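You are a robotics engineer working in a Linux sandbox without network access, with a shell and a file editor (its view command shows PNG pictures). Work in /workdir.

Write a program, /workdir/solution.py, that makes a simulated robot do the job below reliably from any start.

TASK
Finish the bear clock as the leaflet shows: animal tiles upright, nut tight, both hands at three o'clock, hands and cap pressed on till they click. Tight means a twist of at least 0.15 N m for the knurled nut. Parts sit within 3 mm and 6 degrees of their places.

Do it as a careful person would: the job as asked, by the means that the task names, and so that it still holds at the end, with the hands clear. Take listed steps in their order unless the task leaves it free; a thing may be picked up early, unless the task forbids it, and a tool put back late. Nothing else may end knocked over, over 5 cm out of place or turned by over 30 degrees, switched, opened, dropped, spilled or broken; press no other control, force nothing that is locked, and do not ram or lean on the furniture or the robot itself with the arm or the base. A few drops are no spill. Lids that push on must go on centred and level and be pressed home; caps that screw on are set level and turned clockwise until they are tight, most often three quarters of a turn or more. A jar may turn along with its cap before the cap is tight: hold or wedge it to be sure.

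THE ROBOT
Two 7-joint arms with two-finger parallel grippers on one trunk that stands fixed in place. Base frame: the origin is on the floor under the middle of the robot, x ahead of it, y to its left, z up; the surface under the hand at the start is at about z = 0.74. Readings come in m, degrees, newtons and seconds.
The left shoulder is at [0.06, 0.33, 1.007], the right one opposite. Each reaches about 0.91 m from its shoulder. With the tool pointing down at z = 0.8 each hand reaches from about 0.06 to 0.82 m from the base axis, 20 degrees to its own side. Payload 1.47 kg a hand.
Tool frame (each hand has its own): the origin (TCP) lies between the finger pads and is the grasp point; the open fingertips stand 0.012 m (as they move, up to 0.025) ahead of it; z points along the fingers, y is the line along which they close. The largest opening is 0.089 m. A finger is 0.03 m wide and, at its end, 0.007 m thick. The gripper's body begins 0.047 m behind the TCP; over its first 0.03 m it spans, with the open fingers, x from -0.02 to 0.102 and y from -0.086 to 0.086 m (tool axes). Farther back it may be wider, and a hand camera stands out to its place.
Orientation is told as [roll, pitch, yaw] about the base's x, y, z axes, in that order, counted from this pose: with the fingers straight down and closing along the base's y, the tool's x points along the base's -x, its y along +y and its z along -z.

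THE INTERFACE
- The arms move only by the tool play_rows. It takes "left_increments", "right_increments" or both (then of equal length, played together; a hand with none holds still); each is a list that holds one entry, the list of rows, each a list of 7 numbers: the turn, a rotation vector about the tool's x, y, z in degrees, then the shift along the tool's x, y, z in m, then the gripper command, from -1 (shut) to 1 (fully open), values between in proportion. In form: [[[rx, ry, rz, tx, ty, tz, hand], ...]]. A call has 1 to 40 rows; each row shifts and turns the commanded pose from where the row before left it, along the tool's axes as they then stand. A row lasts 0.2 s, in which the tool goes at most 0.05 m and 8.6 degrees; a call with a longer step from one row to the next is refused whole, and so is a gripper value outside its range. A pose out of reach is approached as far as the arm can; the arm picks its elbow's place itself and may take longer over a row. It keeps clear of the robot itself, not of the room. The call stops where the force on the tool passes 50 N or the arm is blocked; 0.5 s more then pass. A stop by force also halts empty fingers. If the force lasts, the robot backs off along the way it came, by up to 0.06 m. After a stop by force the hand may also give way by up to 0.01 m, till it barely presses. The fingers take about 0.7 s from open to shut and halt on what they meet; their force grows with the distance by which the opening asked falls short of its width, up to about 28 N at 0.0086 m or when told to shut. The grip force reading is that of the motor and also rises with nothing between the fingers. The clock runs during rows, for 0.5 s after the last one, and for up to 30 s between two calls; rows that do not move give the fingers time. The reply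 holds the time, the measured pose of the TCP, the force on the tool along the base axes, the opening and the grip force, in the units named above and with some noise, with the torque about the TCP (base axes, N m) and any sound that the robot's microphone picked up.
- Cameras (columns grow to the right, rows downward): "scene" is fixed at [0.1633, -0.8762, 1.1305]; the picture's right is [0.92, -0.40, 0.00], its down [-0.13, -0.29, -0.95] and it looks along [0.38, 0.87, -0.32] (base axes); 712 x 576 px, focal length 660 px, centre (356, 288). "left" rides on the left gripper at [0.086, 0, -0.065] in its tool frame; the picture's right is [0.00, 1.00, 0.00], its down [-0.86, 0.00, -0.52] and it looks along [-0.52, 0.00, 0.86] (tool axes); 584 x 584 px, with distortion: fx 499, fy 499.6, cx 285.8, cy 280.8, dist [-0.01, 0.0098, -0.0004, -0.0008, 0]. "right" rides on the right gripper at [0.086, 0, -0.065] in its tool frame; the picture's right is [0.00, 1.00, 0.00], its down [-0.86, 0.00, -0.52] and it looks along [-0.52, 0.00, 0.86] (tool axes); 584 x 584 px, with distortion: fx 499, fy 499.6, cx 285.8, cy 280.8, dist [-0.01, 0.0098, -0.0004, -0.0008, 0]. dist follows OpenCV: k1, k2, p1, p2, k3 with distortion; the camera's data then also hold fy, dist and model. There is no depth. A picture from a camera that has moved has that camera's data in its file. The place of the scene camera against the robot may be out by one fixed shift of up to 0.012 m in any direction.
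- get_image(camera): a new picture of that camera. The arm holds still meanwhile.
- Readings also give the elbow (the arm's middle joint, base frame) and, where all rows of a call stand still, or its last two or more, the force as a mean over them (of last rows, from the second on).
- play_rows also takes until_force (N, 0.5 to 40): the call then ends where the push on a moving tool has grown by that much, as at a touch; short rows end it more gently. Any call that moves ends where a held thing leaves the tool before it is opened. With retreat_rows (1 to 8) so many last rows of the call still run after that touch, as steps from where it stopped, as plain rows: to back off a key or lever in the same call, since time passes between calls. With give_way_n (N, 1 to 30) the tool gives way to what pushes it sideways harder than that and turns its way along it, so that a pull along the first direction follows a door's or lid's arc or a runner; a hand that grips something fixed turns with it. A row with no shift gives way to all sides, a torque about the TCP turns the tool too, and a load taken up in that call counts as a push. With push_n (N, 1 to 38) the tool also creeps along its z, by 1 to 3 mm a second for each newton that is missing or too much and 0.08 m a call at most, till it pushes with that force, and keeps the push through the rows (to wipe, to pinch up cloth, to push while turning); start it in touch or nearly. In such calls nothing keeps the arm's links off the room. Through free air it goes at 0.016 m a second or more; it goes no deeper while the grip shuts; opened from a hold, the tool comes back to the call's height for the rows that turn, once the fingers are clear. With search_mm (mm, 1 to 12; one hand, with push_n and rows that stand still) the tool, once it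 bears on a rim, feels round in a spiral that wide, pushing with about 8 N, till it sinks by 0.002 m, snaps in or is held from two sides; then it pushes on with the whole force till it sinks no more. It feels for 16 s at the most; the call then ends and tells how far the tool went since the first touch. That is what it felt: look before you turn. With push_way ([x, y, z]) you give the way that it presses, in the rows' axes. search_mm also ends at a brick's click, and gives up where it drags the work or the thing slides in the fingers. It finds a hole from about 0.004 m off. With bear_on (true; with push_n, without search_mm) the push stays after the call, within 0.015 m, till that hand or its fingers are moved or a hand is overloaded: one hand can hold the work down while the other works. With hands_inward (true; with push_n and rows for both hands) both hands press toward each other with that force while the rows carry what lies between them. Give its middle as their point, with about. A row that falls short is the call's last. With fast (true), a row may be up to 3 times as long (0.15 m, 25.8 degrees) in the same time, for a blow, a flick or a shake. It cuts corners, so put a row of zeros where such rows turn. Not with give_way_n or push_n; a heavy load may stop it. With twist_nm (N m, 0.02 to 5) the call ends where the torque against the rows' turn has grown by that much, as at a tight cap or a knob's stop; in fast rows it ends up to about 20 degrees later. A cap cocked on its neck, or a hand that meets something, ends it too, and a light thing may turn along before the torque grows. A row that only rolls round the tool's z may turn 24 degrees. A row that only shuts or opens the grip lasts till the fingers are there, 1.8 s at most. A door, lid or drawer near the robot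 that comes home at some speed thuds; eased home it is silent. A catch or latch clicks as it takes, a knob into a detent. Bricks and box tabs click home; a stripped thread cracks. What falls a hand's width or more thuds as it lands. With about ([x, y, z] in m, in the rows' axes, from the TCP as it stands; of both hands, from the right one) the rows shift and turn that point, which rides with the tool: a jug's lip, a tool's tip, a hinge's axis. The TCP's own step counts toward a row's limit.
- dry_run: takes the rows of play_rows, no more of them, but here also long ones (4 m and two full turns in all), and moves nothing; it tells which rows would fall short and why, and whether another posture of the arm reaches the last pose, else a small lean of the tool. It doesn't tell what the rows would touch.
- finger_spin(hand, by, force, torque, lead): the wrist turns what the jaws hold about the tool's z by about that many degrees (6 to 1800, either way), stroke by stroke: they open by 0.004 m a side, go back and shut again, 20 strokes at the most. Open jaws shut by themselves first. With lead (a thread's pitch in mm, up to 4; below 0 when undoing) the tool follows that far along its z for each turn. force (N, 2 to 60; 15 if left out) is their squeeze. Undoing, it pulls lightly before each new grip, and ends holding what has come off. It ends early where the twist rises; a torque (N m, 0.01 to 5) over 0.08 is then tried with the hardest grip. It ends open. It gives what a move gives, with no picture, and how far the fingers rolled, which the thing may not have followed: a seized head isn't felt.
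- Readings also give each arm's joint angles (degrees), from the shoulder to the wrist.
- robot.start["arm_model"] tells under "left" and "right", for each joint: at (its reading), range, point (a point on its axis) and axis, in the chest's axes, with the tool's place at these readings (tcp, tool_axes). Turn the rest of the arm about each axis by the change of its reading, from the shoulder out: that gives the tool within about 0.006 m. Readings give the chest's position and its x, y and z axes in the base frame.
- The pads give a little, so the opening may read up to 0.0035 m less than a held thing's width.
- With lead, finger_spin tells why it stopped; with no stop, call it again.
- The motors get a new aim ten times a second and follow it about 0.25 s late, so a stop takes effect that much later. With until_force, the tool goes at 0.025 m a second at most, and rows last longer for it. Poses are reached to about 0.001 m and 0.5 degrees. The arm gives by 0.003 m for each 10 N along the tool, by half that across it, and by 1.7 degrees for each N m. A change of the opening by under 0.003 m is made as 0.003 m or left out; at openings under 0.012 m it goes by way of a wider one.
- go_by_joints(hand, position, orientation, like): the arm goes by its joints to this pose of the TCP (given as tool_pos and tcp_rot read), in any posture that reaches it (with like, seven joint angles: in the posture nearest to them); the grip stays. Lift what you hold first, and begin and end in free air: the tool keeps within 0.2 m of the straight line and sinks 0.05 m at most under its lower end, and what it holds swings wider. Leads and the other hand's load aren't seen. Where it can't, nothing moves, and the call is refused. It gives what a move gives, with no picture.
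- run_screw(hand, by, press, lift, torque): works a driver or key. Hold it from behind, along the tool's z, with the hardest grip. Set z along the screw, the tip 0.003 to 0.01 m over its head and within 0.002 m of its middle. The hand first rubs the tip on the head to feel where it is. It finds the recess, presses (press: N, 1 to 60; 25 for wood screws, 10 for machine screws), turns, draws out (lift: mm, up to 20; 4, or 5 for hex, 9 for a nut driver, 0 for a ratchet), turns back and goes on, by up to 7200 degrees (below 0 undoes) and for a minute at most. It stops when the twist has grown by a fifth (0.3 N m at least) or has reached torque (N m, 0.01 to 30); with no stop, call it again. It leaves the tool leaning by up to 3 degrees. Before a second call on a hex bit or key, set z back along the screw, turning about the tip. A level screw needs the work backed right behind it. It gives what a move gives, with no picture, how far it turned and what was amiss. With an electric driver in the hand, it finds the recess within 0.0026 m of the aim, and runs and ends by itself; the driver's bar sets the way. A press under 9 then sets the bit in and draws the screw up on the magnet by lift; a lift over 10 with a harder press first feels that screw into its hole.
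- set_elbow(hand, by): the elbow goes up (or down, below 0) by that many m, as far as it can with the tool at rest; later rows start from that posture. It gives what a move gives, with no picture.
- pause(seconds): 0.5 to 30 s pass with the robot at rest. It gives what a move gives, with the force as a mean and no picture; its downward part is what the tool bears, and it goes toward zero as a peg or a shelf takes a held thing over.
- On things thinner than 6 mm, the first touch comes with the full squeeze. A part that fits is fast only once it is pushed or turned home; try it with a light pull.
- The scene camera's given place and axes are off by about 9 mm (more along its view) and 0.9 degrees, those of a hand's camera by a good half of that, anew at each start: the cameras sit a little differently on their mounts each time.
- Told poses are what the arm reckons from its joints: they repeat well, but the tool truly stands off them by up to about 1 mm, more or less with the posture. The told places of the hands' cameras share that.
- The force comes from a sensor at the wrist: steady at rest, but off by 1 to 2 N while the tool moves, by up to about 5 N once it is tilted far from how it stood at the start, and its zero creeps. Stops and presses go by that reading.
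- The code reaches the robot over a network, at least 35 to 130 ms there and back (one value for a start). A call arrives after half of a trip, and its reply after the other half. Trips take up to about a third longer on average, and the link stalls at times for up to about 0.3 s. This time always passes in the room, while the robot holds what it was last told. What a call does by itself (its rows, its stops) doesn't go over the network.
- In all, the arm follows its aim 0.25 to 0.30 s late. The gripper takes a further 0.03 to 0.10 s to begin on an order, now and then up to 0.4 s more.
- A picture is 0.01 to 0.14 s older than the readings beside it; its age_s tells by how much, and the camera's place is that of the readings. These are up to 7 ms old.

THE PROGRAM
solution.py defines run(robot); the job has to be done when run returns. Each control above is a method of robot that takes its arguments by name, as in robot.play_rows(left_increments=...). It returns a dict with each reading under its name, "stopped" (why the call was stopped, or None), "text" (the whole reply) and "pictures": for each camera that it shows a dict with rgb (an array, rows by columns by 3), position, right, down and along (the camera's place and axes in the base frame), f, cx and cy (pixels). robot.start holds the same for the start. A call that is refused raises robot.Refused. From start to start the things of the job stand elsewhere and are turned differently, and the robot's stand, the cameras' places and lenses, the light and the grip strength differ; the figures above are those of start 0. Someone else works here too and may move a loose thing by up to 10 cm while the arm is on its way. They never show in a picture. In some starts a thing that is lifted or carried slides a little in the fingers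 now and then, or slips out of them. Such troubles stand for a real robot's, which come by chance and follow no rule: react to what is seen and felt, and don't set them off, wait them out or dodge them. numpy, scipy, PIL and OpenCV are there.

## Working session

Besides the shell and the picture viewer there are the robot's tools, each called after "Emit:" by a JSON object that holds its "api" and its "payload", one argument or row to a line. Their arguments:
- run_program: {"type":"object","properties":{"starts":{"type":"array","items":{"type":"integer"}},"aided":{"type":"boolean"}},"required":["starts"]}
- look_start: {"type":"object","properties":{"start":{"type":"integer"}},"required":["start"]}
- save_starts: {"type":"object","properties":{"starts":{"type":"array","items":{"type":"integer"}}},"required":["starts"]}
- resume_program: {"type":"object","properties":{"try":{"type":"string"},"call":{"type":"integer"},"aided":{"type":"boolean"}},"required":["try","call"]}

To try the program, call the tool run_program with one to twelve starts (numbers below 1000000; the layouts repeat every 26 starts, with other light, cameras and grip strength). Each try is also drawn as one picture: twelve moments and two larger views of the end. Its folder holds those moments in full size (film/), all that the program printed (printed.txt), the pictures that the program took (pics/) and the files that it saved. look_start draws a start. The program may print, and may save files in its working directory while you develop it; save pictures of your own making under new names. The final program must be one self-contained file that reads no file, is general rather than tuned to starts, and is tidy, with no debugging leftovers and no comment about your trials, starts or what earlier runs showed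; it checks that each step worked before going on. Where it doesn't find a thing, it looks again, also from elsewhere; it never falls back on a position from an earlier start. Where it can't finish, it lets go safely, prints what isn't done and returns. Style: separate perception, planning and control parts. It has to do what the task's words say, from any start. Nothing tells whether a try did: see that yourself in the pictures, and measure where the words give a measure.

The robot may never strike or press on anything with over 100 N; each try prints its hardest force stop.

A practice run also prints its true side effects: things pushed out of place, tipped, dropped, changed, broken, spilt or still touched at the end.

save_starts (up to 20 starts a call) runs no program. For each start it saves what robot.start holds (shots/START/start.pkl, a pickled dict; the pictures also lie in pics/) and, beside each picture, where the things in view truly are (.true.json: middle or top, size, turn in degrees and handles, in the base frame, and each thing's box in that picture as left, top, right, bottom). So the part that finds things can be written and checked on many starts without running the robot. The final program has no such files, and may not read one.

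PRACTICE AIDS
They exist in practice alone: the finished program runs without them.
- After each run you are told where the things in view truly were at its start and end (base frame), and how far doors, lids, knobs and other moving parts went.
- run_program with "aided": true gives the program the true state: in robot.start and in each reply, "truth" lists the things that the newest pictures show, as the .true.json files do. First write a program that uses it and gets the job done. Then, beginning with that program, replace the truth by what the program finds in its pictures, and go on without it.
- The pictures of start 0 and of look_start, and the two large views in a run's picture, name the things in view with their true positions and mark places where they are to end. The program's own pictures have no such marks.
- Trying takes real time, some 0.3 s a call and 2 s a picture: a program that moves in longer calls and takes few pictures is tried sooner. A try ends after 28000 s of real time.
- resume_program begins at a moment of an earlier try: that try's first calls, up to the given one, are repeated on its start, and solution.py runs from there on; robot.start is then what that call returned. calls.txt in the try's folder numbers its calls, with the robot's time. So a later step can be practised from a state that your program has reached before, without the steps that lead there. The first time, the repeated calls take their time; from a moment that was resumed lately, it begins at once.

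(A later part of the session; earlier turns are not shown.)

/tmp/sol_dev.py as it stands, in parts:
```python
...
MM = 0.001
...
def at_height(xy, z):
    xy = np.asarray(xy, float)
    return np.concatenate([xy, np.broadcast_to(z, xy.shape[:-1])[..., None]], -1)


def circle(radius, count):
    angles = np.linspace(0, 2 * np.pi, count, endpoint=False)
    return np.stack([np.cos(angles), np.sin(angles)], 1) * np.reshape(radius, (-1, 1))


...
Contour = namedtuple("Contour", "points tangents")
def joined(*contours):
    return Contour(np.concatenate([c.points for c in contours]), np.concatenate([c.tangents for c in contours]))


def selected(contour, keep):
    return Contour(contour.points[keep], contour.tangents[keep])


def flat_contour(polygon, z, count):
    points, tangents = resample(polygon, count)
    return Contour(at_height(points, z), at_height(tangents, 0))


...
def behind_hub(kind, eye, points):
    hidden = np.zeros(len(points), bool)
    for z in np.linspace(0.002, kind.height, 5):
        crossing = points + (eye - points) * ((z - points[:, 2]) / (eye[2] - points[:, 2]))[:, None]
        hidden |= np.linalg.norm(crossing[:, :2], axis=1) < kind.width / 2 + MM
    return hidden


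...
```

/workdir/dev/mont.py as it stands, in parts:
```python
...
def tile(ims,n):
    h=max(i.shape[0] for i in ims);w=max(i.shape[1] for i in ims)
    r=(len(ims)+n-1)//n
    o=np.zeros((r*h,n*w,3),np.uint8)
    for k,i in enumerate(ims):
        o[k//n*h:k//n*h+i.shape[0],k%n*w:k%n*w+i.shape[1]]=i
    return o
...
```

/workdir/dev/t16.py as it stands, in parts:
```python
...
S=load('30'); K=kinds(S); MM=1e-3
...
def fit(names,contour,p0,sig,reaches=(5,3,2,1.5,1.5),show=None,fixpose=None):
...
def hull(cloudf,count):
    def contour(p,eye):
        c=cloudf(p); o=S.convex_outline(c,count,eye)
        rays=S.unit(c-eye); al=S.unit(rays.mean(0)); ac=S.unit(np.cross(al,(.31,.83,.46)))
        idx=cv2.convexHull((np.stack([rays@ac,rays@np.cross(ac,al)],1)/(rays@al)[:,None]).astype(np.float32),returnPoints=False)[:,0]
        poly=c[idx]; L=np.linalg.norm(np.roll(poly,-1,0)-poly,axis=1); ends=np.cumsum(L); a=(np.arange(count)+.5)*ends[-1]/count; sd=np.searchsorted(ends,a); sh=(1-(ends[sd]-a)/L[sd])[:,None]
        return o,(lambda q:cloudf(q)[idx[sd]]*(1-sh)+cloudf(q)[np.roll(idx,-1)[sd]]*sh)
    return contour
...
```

View /workdir/out/a.png

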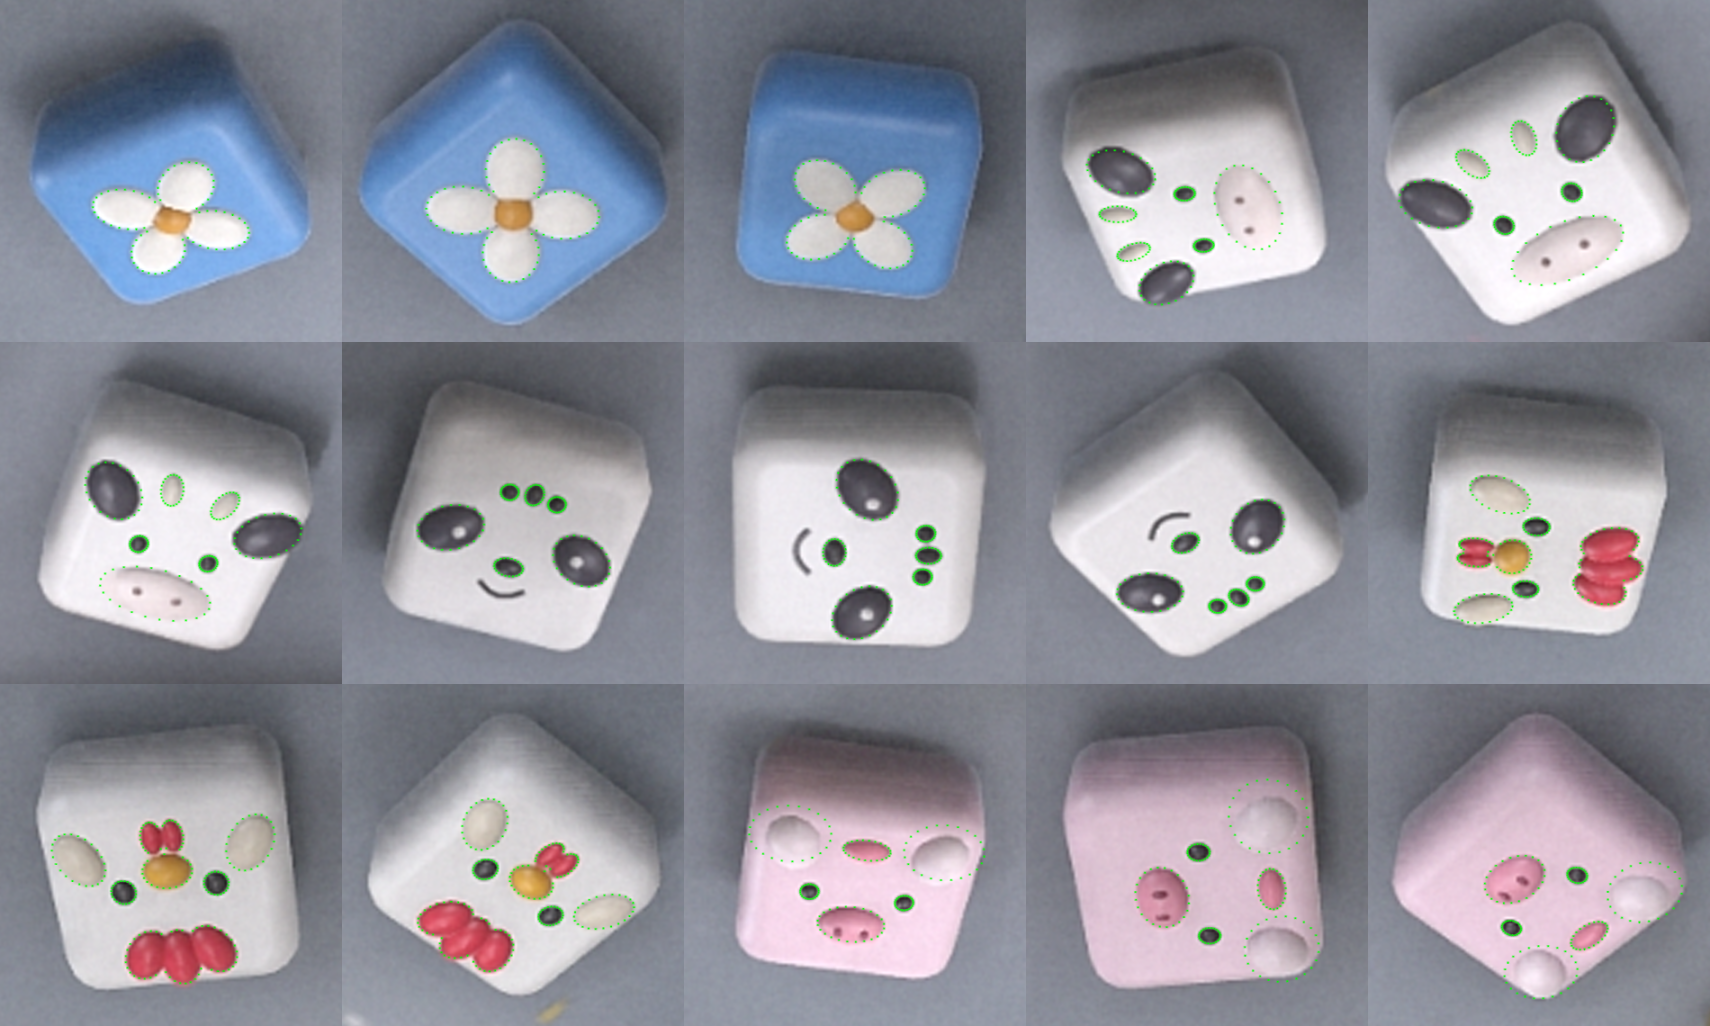

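```bash
cd /workdir; cat > dev/t18.py <<'E'
from t16 import *
A=np.linspace(0,2*np.pi,192,endpoint=False)
def prism(poly,z0,z1,count,eye,facing=None):
    top=S.flat_contour(poly,z1,count)
    if facing is None: facing=np.cross(top.tangents,eye-top.points)[:,2]<0
    pts=top.points.copy(); pts[facing,2]=z0
    return S.joined(S.Contour(pts,top.tangents),S.selected(top,facing)),facing
def lobed(n):
    def build(p,eye,facing=None):
        poly=S.circle(p[0]+p[1]*np.abs(np.cos(n/2*A))**p[2],192)*MM
        c,f=prism(poly,p[3]*MM,p[4]*MM,120,eye,facing)
        return S.joined(c,S.flat_contour(S.circle(p[5]*MM,32),p[4]*MM,24)),f
    def contour(p,eye):
        c,f=build(p,eye); return c,lambda q:build(q,eye,f)[0].points
    return contour
show=[]
fit(['rosette'],lobed(8),[19.2,2.5,4,0,9,4.7],np.array([1,1,2,2,2,1.]),show=show)
fit(['knurled nut'],lobed(12),[11.2,1.5,4,2.5,12,4.4],np.array([1,1,2,2,2,1.]),show=show)
def capc(p):
    r,z0,z1,z2=p; rr=np.array([1,.8,.6,.4,.2,.01])
    return MM*np.concatenate([S.at_height(S.circle(r,36),z0)]+[S.at_height(S.circle(r*k,36),z1+(z2-z1)*(1-k*k)) for k in rr])
H=hull(capc,60)
def cap(p,eye):
    c,f=H(p,eye); rim=lambda q:S.flat_contour(S.circle(q[0]*MM,36),q[2]*MM,36); t=rim(p); k=np.cross(t.tangents,eye-t.points)[:,2]<0
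    return S.joined(c,S.selected(t,k)),lambda q:np.concatenate([f(q),rim(q).points[k]])
fit(['cap'],cap,[7,0,10,12],np.array([1,2,2,2.]),show=show)
def hand(kind):
    def build(p,eye,fs=(None,None)):
        R,z0,z1,hole,zb0,zb1,w0,xs,w1,tip,wt=np.array(p)*MM
        c,f=prism(S.circle(R,96),z0,z1,48,eye,fs[0])
        poly=np.array([(.0075,-w0),(xs,-w1),(tip,-wt),(tip,wt),(xs,w1),(.0075,w0)])
        b,f2=prism(poly,zb0,zb1,90,eye,fs[1])
        return S.joined(c,S.flat_contour(S.circle(hole,32),z1,24),S.selected(b,slice(90))),(f,f2)
    def contour(p,eye):
        c,f=build(p,eye); n=len(c.points)-90
        k=np.ones(len(c.points),bool); k[n:]=~S.behind_hub(kind,eye,c.points[n:]); k[:48]=~((c.points[:48,0]>0)&(np.abs(c.points[:48,1])<.005)&(c.points[:48,2]<.003))
        return S.selected(c,k),lambda q:build(q,eye,f)[0].points[k]
    return contour
for nm in('short hand','long hand'):
    k=K[nm]; fit([nm],hand(k),[8,0,10,k.hole*1e3,0,2,3.6,k.blade*1e3-13.5,5.7,k.blade*1e3,.2],np.array([1,2,2,1,2,2,1,3,1,3,1.]),show=show)
cv2.imwrite('out/a.png',cv2.resize(tile(show,5),None,fx=.9,fy=.9,interpolation=cv2.INTER_AREA))
E
time python dev/t18.py 2>&1 | cut -c1-170
```

```text
['rosette'] med 0.13 [18.91  2.88  2.04  0.64  9.04  4.7 ] pose [ 0.04 -0.39 -0.07]
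['knurled nut'] med 0.1 [11.32  1.61  2.03  3.57 12.42  4.3 ] pose [0.02 0.07 0.54]
['cap'] med 0.08 [ 7.03  0.49  9.9  13.64] pose [-0.47  0.03  1.14]
['short hand'] med 0.08 [ 8.   -0.11  9.9   3.19  0.1   2.14  4.05 36.08  5.96 49.66  0.13] pose [ 0.27 -0.08 -0.54]
['long hand'] med 0.08 [ 8.02 -0.24  9.72  2.39  2.14  1.87  4.05 60.1   6.04 73.89  0.1 ] pose [ 0.3  -0.26 -0.01]
real	0m5.933s
user	0m9.590s
sys	0m0.361s
```

View /workdir/out/a.png

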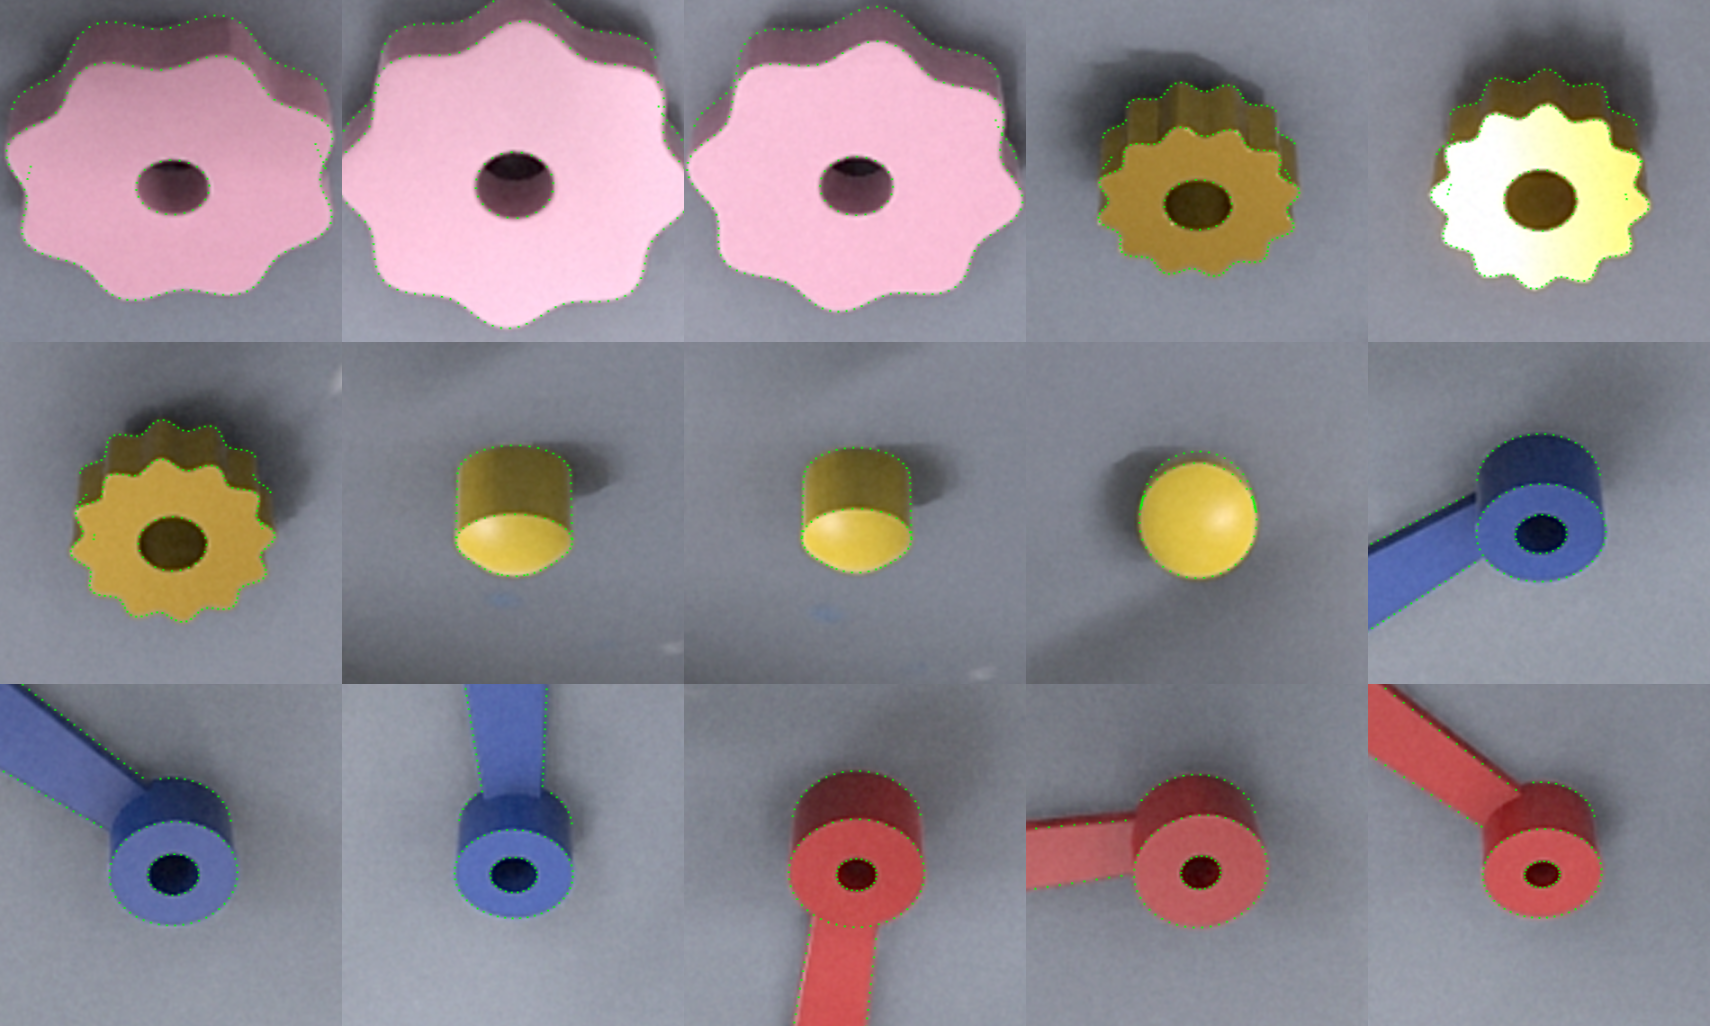

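```bash
cd /workdir; ls; ls dev dev/src runs; wc -l dev/src/*; cat dev/src/00_head.py dev/src/10_models.py
```

```text
dev
out
pics
runs
shots
solution.py
start0
dev:
build.py
cam.py
common.py
e1.py
e2.py
e3.py
e4.py
e5.py
e6.py
hook.py
kin0.py
lib0.py
m.py
model0.py
mont.py
show.py
src
stats.py
t1.py
t10.py
t11.py
t12.py
t13.py
t14.py
t15.py
t16.py
t17.py
t18.py
t2.py
t2b.py
t3.py
t4.py
t5.py
t6.py
t7.py
t8.py
t9.py
v.py
x1.py

dev/src:
00_head.py
10_models.py
20_perception.py
30_planning.py
40_control.py
50_task.py

runs:
003_start8
004_start0
005_start0
006_start0
007_start0
008_start0
009_start0
010_start0
011_start0
  143 dev/src/00_head.py
  253 dev/src/10_models.py
  403 dev/src/20_perception.py
  303 dev/src/30_planning.py
  123 dev/src/40_control.py
  219 dev/src/50_task.py
 1444 total
"""Assemble the bear clock as its leaflet shows.

Order of work: rosette, knurled nut, animal tiles, flower tiles, short hand, long hand, cap.
The file has five sections: geometry, models, perception, planning, and control.
Poses are 4x4 matrices in the base frame, lengths are in metres and angles in degrees.
"""
from collections import namedtuple
from dataclasses import dataclass, field
from functools import lru_cache
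from itertools import product

import cv2
import numpy as np
from scipy.ndimage import gaussian_filter1d
from scipy.optimize import least_squares
from scipy.spatial.transform import Rotation

MM = 0.001


class Trouble(Exception):
    """A step did not work; the message says what was seen or felt."""


# ======================================================================================
# Geometry
# ======================================================================================

def frame(position=(0, 0, 0), rotation=np.eye(3)):
    pose = np.eye(4)
    pose[:3, :3] = rotation
    pose[:3, 3] = position
    return pose


def turn(axis, degrees):
    return Rotation.from_euler(axis, degrees, degrees=True).as_matrix()


def flat_pose(x, y, z, yaw):
    return frame((x, y, z), turn("z", yaw))


def nudge(delta):
    """Pose from a shift and a rotation vector (radians)."""
    return frame(delta[:3], Rotation.from_rotvec(delta[3:]).as_matrix())


def inverse(pose):
    return frame(-pose[:3, :3].T @ pose[:3, 3], pose[:3, :3].T)


def apply(pose, points):
    return np.asarray(points) @ pose[:3, :3].T + pose[:3, 3]


def shifted(pose, x=0.0, y=0.0, z=0.0):
    return frame(pose[:3, 3] + (x, y, z), pose[:3, :3])


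def yaw_of(pose):
    return float(np.degrees(np.arctan2(pose[1, 0], pose[0, 0])))


def lean_of(pose):
    return float(np.degrees(np.arccos(np.clip(pose[2, 2], -1, 1))))


def wrap(degrees, period=360.0):
    return (degrees + period / 2) % period - period / 2


def gap_between(a, b):
    """Distance of two poses seen from above."""
    return float(np.linalg.norm(a[:2, 3] - b[:2, 3]))


def angle_between(a, b):
    return float(np.degrees(Rotation.from_matrix(a[:3, :3].T @ b[:3, :3]).magnitude()))


def unit(vectors):
    return vectors / np.maximum(np.linalg.norm(vectors, axis=-1, keepdims=True), 1e-12)


def at_height(xy, z):
    xy = np.asarray(xy, float)
    return np.concatenate([xy, np.broadcast_to(z, xy.shape[:-1])[..., None]], -1)


def circle(radius, count):
    angles = np.linspace(0, 2 * np.pi, count, endpoint=False)
    return np.stack([np.cos(angles), np.sin(angles)], 1) * np.reshape(radius, (-1, 1))


def grid(xs, ys):
    return np.stack(np.meshgrid(xs, ys, indexing="ij"), -1)


def resample(polygon, count):
    """Evenly spaced points on a closed polygon, and the direction of travel at each."""
    steps = np.roll(polygon, -1, 0) - polygon
    lengths = np.linalg.norm(steps, axis=1)
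    ends = np.cumsum(lengths)
    along = (np.arange(count) + 0.5) * ends[-1] / count
    side = np.searchsorted(ends, along)
    share = 1 - (ends[side] - along) / lengths[side]
    return polygon[side] + steps[side] * share[:, None], unit(steps[side])


Box = namedtuple("Box", "pose low high corner", defaults=(0.0,))       # its upright edges are rounded by `corner`


def cylinder(pose, radius, bottom, top):
    return Box(pose, (-radius, -radius, bottom), (radius, radius, top), radius)


def distance_to(boxes, points):
    """Distance from each point to the nearest of the boxes; negative inside."""
    nearest = np.full(points.shape[:-1], np.inf)
    for box in boxes:
        low, high = np.array(box.low), np.array(box.high)
        beyond = np.abs(apply(inverse(box.pose), points) - (low + high) / 2) - (high - low) / 2
        x, y, z = beyond[..., 0] + box.corner, beyond[..., 1] + box.corner, beyond[..., 2]
        flat = np.hypot(np.maximum(x, 0), np.maximum(y, 0)) + np.minimum(np.maximum(x, y), 0) - box.corner
        nearest = np.minimum(nearest, np.hypot(np.maximum(flat, 0), np.maximum(z, 0)) + np.minimum(np.maximum(flat, z), 0))
    return nearest


def hidden_by(boxes, eye, points):
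    """Which points have one of the boxes between them and the eye."""
    hidden = np.zeros(points.shape[:-1], bool)
    for box in boxes:
        local = inverse(box.pose)
        start = apply(local, eye)
        way = apply(local, points) - start
        way[np.abs(way) < 1e-9] = 1e-9
        first, second = (np.array(box.low) - start) / way, (np.array(box.high) - start) / way
        enter, leave = np.minimum(first, second).max(-1), np.maximum(first, second).min(-1)
        hidden |= (enter < leave) & (enter < 1) & (leave > 0)
    return hidden


# ======================================================================================
# Models: the kit, its surroundings and the gripper
# ======================================================================================

TABLE_Z = 0.740

# The clock's frame lies in the middle of its top face, with x toward 12 o'clock.
CLOCK_HEIGHT = 0.030
CLOCK_RADIUS = 0.134
DIAL_RADIUS = 0.0799
DIAL_HEIGHT = 0.0004
POCKET_RING = 0.105
POCKET_HALF = 0.0153
POCKET_DEPTH = 0.005
SPINDLE_HEIGHT = 0.048
EARS = np.array([[0.108, 0.098], [0.108, -0.098]])
EAR_RADIUS = 0.025
NUMERALS = MM * np.array([                       # centres of the ink of 1 to 12
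    (54.81, -31.91), (31.64, -55.28), (-0.10, -64.40), (-32.12, -55.96), (-55.23, -31.67), (-64.16, 0.36),
    (-53.70, 31.97), (-32.06, 55.65), (0.25, 63.96), (31.88, 54.90), (55.00, 32.07), (63.71, -0.35)])

# The leaflet's frame lies under the middle of its lower edge, with x away from the robot.
LEAFLET_HALF_WIDTH = 0.210
LEAFLET_HEIGHT = 0.265
LEAFLET_SLOPE = 0.56                             # how far it leans back per unit of height

# The free part of the table around the clock, up to the walls and the neighbouring kit.
ROOM_AHEAD, ROOM_BEHIND, ROOM_LEFT, ROOM_RIGHT = 0.39, 0.39, 0.62, 0.57


def pocket_centre(hour):
    angle = np.radians(30 * hour)
    return POCKET_RING * np.array([np.cos(angle), -np.sin(angle)])


@dataclass(frozen=True)
class Kind:
    """A kind of part. Its frame lies in the middle of its foot; x is the picture's up or the hand's tip."""
    name: str
    shape: str
    colour: tuple
    width: float                                 # between the pads
    height: float
    symmetry: float                              # degrees after which it looks the same; 0 if round
    marks: tuple = ()                            # ellipses on a tile: x, y, z, half axes (mm), turn, colour
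    hole: float = 0.0                            # radius
    blade: float = 0.0                           # from a hand's hub to its tip

    @property
    def radius(self):
        return self.width * {"tile": 0.65, "rosette": 0.55}.get(self.shape, 0.52)


def both_sides(x, y, z, along, across, angle, colour):
    return (x, y, z, along, across, angle, colour), (x, -y, z, along, across, -angle, colour)


WHITE, BLACK, RED, ORANGE, CREAM = (225, 222, 220), (48, 44, 52), (215, 45, 65), (215, 140, 45), (205, 195, 175)
FLOWER = (*both_sides(4.2, 4.2, 13.3, 4.5, 3.1, 45, WHITE), *both_sides(-4.2, 4.2, 13.3, 4.5, 3.1, -45, WHITE),
          (0, 0, 13.8, 2.4, 2.4, 0, ORANGE))
HEN_FACE = (*both_sides(8.3, 4.1, 13.3, 3.6, 2.4, 20, RED), (9.2, 0, 13.3, 4.0, 2.3, 0, RED),
            *both_sides(-1.1, 5.4, 13.3, 1.7, 1.4, 0, BLACK), *both_sides(-8.1, 1.2, 13.3, 2.3, 1.3, 0, RED),
            *both_sides(-6.1, 9.9, 13.3, 3.8, 2.4, -20, CREAM), (-3.5, 0, 13.3, 2.3, 2.9, 0, ORANGE))
COW_FACE = (*both_sides(7.1, 10.0, 13.3, 4.4, 2.9, 50, BLACK), *both_sides(9.7, 3.4, 13.3, 2.3, 1.3, 10, CREAM),
            *both_sides(0.5, 4.6, 13.3, 1.4, 1.2, 0, BLACK), (-6.4, 0, 13.3, 3.8, 7.2, 0, (220, 195, 195)),
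            *both_sides(-6.0, 2.65, 13.8, 0.7, 0.65, 0, (110, 80, 80)))
PIGLET_FACE = (*both_sides(7.7, 8.9, 13.3, 3.8, 3.3, 0, (228, 215, 222)), (7.7, 0, 13.3, 1.5, 2.8, 0, (220, 125, 150)),
               *both_sides(-0.3, 6.0, 13.3, 1.4, 1.2, 0, BLACK), (-5.3, 0, 13.3, 3.1, 4.3, 0, (205, 115, 140)),
               *both_sides(-5.8, 1.7, 13.8, 1.0, 0.7, 0, (140, 65, 80)))
PANDA_FACE = (*both_sides(-0.2, 8.4, 13.3, 4.1, 3.1, -60, BLACK), (-3.7, 0, 13.3, 1.4, 1.9, 0, BLACK),
              (7.4, 0, 13.3, 1.5, 1.1, 0, BLACK), *both_sides(6.9, 3.0, 13.3, 1.1, 1.1, 0, BLACK),
              *both_sides(0.0, 7.6, 13.8, 0.8, 0.8, 0, WHITE))


def tile_kind(name, colour, marks):
    return Kind(name, "tile", colour, 0.029, 0.013, 90 if marks is FLOWER else 360, marks)


HEN = tile_kind("hen tile", WHITE, HEN_FACE)
COW = tile_kind("cow tile", WHITE, COW_FACE)
PIGLET = tile_kind("piglet tile", (222, 182, 202), PIGLET_FACE)
PANDA = tile_kind("panda tile", WHITE, PANDA_FACE)
PINK = tile_kind("pink flower tile", (222, 125, 162), FLOWER)
YELLOW = tile_kind("yellow flower tile", (212, 180, 65), FLOWER)
BLUE = tile_kind("blue flower tile", (80, 135, 205), FLOWER)
GREEN = tile_kind("green flower tile", (88, 165, 108), FLOWER)
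ROSETTE = Kind("rosette", "rosette", (225, 152, 178), 0.040, 0.009, 45, hole=0.0047)
NUT = Kind("knurled nut", "nut", (135, 100, 30), 0.024, 0.012, 30, hole=0.0044)
SHORT_HAND = Kind("short hand", "hand", (45, 65, 135), 0.016, 0.010, 360, hole=0.00315, blade=0.050)
LONG_HAND = Kind("long hand", "hand", (170, 45, 48), 0.016, 0.010, 360, hole=0.0024, blade=0.074)
CAP = Kind("cap", "cap", (200, 165, 45), 0.014, 0.012, 0)
TILES = (HEN, COW, PIGLET, PANDA, PINK, YELLOW, BLUE, GREEN)
FITTINGS = (ROSETTE, LONG_HAND, SHORT_HAND, NUT, CAP)

Step = namedtuple("Step", "kind seat")           # the seat is the part's pose in the clock's frame


def in_pocket(kind, hour):
    return Step(kind, flat_pose(*pocket_centre(hour), -POCKET_DEPTH, 0))


def on_spindle(kind, height, yaw=0):
    return Step(kind, flat_pose(0, 0, height, yaw))


LEAFLET_STEPS = (
    on_spindle(ROSETTE, 0.0), on_spindle(NUT, 0.009),
    in_pocket(PANDA, 9), in_pocket(COW, 3), in_pocket(HEN, 12), in_pocket(PIGLET, 6),
    in_pocket(PINK, 1), in_pocket(YELLOW, 2), in_pocket(BLUE, 4), in_pocket(GREEN, 5),
    in_pocket(PINK, 7), in_pocket(YELLOW, 8), in_pocket(BLUE, 10), in_pocket(GREEN, 11),
    on_spindle(SHORT_HAND, 0.022, -90), on_spindle(LONG_HAND, 0.0325), on_spindle(CAP, 0.043))

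# Contours are points with tangents that run anticlockwise round the thing, as the eye sees it.
Contour = namedtuple("Contour", "points tangents")


def joined(*contours):
    return Contour(np.concatenate([c.points for c in contours]), np.concatenate([c.tangents for c in contours]))


def selected(contour, keep):
    return Contour(contour.points[keep], contour.tangents[keep])


def flat_contour(polygon, z, count):
    points, tangents = resample(polygon, count)
    return Contour(at_height(points, z), at_height(tangents, 0))


def prism_contours(polygon, height, count, eye):
    """The outline of an upright prism, and the near rim of its top."""
    top = flat_contour(polygon, height, count)
    facing = np.cross(top.tangents, eye - top.points)[:, 2] < 0
    outline = Contour(np.where(facing[:, None], top.points * (1, 1, 0), top.points), top.tangents)
    return outline, selected(top, facing)


def convex_outline(cloud, count, eye):
    rays = unit(cloud - eye)
    along = unit(rays.mean(0))
    across = unit(np.cross(along, (0.31, 0.83, 0.46)))
    picture = np.stack([rays @ across, rays @ np.cross(across, along)], 1) / (rays @ along)[:, None]
    return Contour(*resample(cloud[cv2.convexHull(picture.astype(np.float32), returnPoints=False)[:, 0]], count))


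@lru_cache(None)
def tile_cloud(half=0.0145, corner=0.0045, edge=0.0025, height=0.013):
    around = circle(1, 32) @ turn("z", 360 / 64)[:2, :2]
    rings = []
    for angle in np.radians(np.linspace(0, 90, 6)):
        ring = np.sign(around) * (half - corner) + around * (corner - edge * (1 - np.cos(angle)))
        rise = edge * (1 - np.sin(angle))
        rings += [at_height(ring, rise), at_height(ring, height - rise)]
    return np.concatenate(rings)


CAP_PROFILE = ((7.0, 0.0), (7.0, 9.0), (5.5, 10.5), (3.0, 11.6), (0.5, 12.0))
CAP_CLOUD = MM * np.concatenate([at_height(circle(r, 36), z) for r, z in CAP_PROFILE])


def footprint(kind):
    """Outline of the rosette, the nut or a hand's hub, seen from above."""
    angles = np.linspace(0, 2 * np.pi, 192, endpoint=False)
    if kind is ROSETTE:
        return circle(0.0192 + 0.0025 * np.cos(4 * angles) ** 4, 192)
    if kind is NUT:
        return circle(0.0112 + 0.0015 * np.cos(6 * angles) ** 4, 192)
    return circle(kind.width / 2, 192)


def blade_outline(kind):
    shoulder = kind.blade - 0.0135
    return np.array([(0.0075, -0.0036), (shoulder, -0.0057), (kind.blade, 0), (shoulder, 0.0057), (0.0075, 0.0036)])


def mark_outline(mark):
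    x, y, _, along, across, angle, _ = mark
    return MM * ((circle(1, 24) * (along, across)) @ turn("z", angle)[:2, :2].T + (x, y))


def covered_by_mark(points, mark):
    x, y, _, along, across, angle, _ = mark
    local = (points[:, :2] / MM - (x, y)) @ turn("z", angle)[:2, :2]
    return np.hypot(local[:, 0] / (along + 0.5), local[:, 1] / (across + 0.5)) < 1


@lru_cache(None)
def face_contour(marks):
    """The free edges of the larger marks on a tile."""
    marks = [mark for mark in marks if min(mark[3:5]) > 1.0]
    contours = []
    for mark in marks:
        contour = flat_contour(mark_outline(mark), mark[2] * MM, int(4 + 2 * (mark[3] + mark[4])))
        for other in marks:
            if other is not mark:
                contour = selected(contour, ~covered_by_mark(contour.points, other))
        contours.append(contour)
    return joined(*contours)


def behind_hub(kind, eye, points):
    hidden = np.zeros(len(points), bool)
    for z in np.linspace(0.002, kind.height, 5):
        crossing = points + (eye - points) * ((z - points[:, 2]) / (eye[2] - points[:, 2]))[:, None]
        hidden |= np.linalg.norm(crossing[:, :2], axis=1) < kind.width / 2 + MM
    return hidden


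def part_contours(kind, eye):
    """A part's outline and the edges inside it, for an eye given in the part's frame."""
    if kind.shape == "tile":
        return convex_outline(tile_cloud(), 72, eye), face_contour(kind.marks)
    if kind.shape == "cap":
        outline = convex_outline(CAP_CLOUD, 60, eye)
        return outline, selected(outline, slice(0))
    outline, rim = prism_contours(footprint(kind), kind.height, 48 if kind.blade else 96, eye)
    hole = flat_contour(circle(kind.hole, 32), kind.height, 24)
    if kind.blade:
        blade, _ = prism_contours(blade_outline(kind), 0.002, 70, eye)
        root = (outline.points[:, 0] > 0) & (np.abs(outline.points[:, 1]) < 0.005) & (outline.points[:, 2] < MM)
        outline = joined(selected(outline, ~root), selected(blade, ~behind_hub(kind, eye, blade.points)))
    return outline, joined(rim, hole)


def part_boxes(kind, pose, margin=0.0015):
    half = (kind.width / 2 if kind.shape == "tile" else kind.radius) + margin
    boxes = [Box(pose, (-half, -half, 0), (half, half, kind.height + margin), 0.004 if kind.shape == "tile" else half)]
    if kind.blade:
        boxes.append(Box(pose, (0, -0.006 - margin, 0), (kind.blade + margin, 0.006 + margin, 0.002 + margin)))
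    return boxes


FULL_OPENING = 0.089
PAD_HALF_WIDTH = 0.015
CAMERA_PLACE = np.array([0.086, 0, -0.065])
CAMERA_VIEW = np.array([-0.517, 0, 0.856])


def fingertip_reach(opening):
    """How far the fingertips stand ahead of the TCP."""
    return float(np.interp(opening, (0, 0.018, 0.029, 0.036, 0.0446, 0.067, 0.089),
                           (0.0245, 0.025, 0.0248, 0.0244, 0.0236, 0.0193, 0.0122)))


def finger_boxes(tool, opening, margin=0.0012):
    tip, inner = fingertip_reach(opening), opening / 2 - margin
    boxes = []
    for half, thick, front, back in ((0.015, 0.007, 0, 0.042), (0.010, 0.014, 0.008, 0.045), (0.014, 0.045, 0.040, 0.08)):
        for near, far in ((inner, inner + thick + 2 * margin), (-inner - thick - 2 * margin, -inner)):
            boxes.append(Box(tool, (-half - margin, near, tip - back), (half + margin, far, tip - front + margin)))
    return boxes
```

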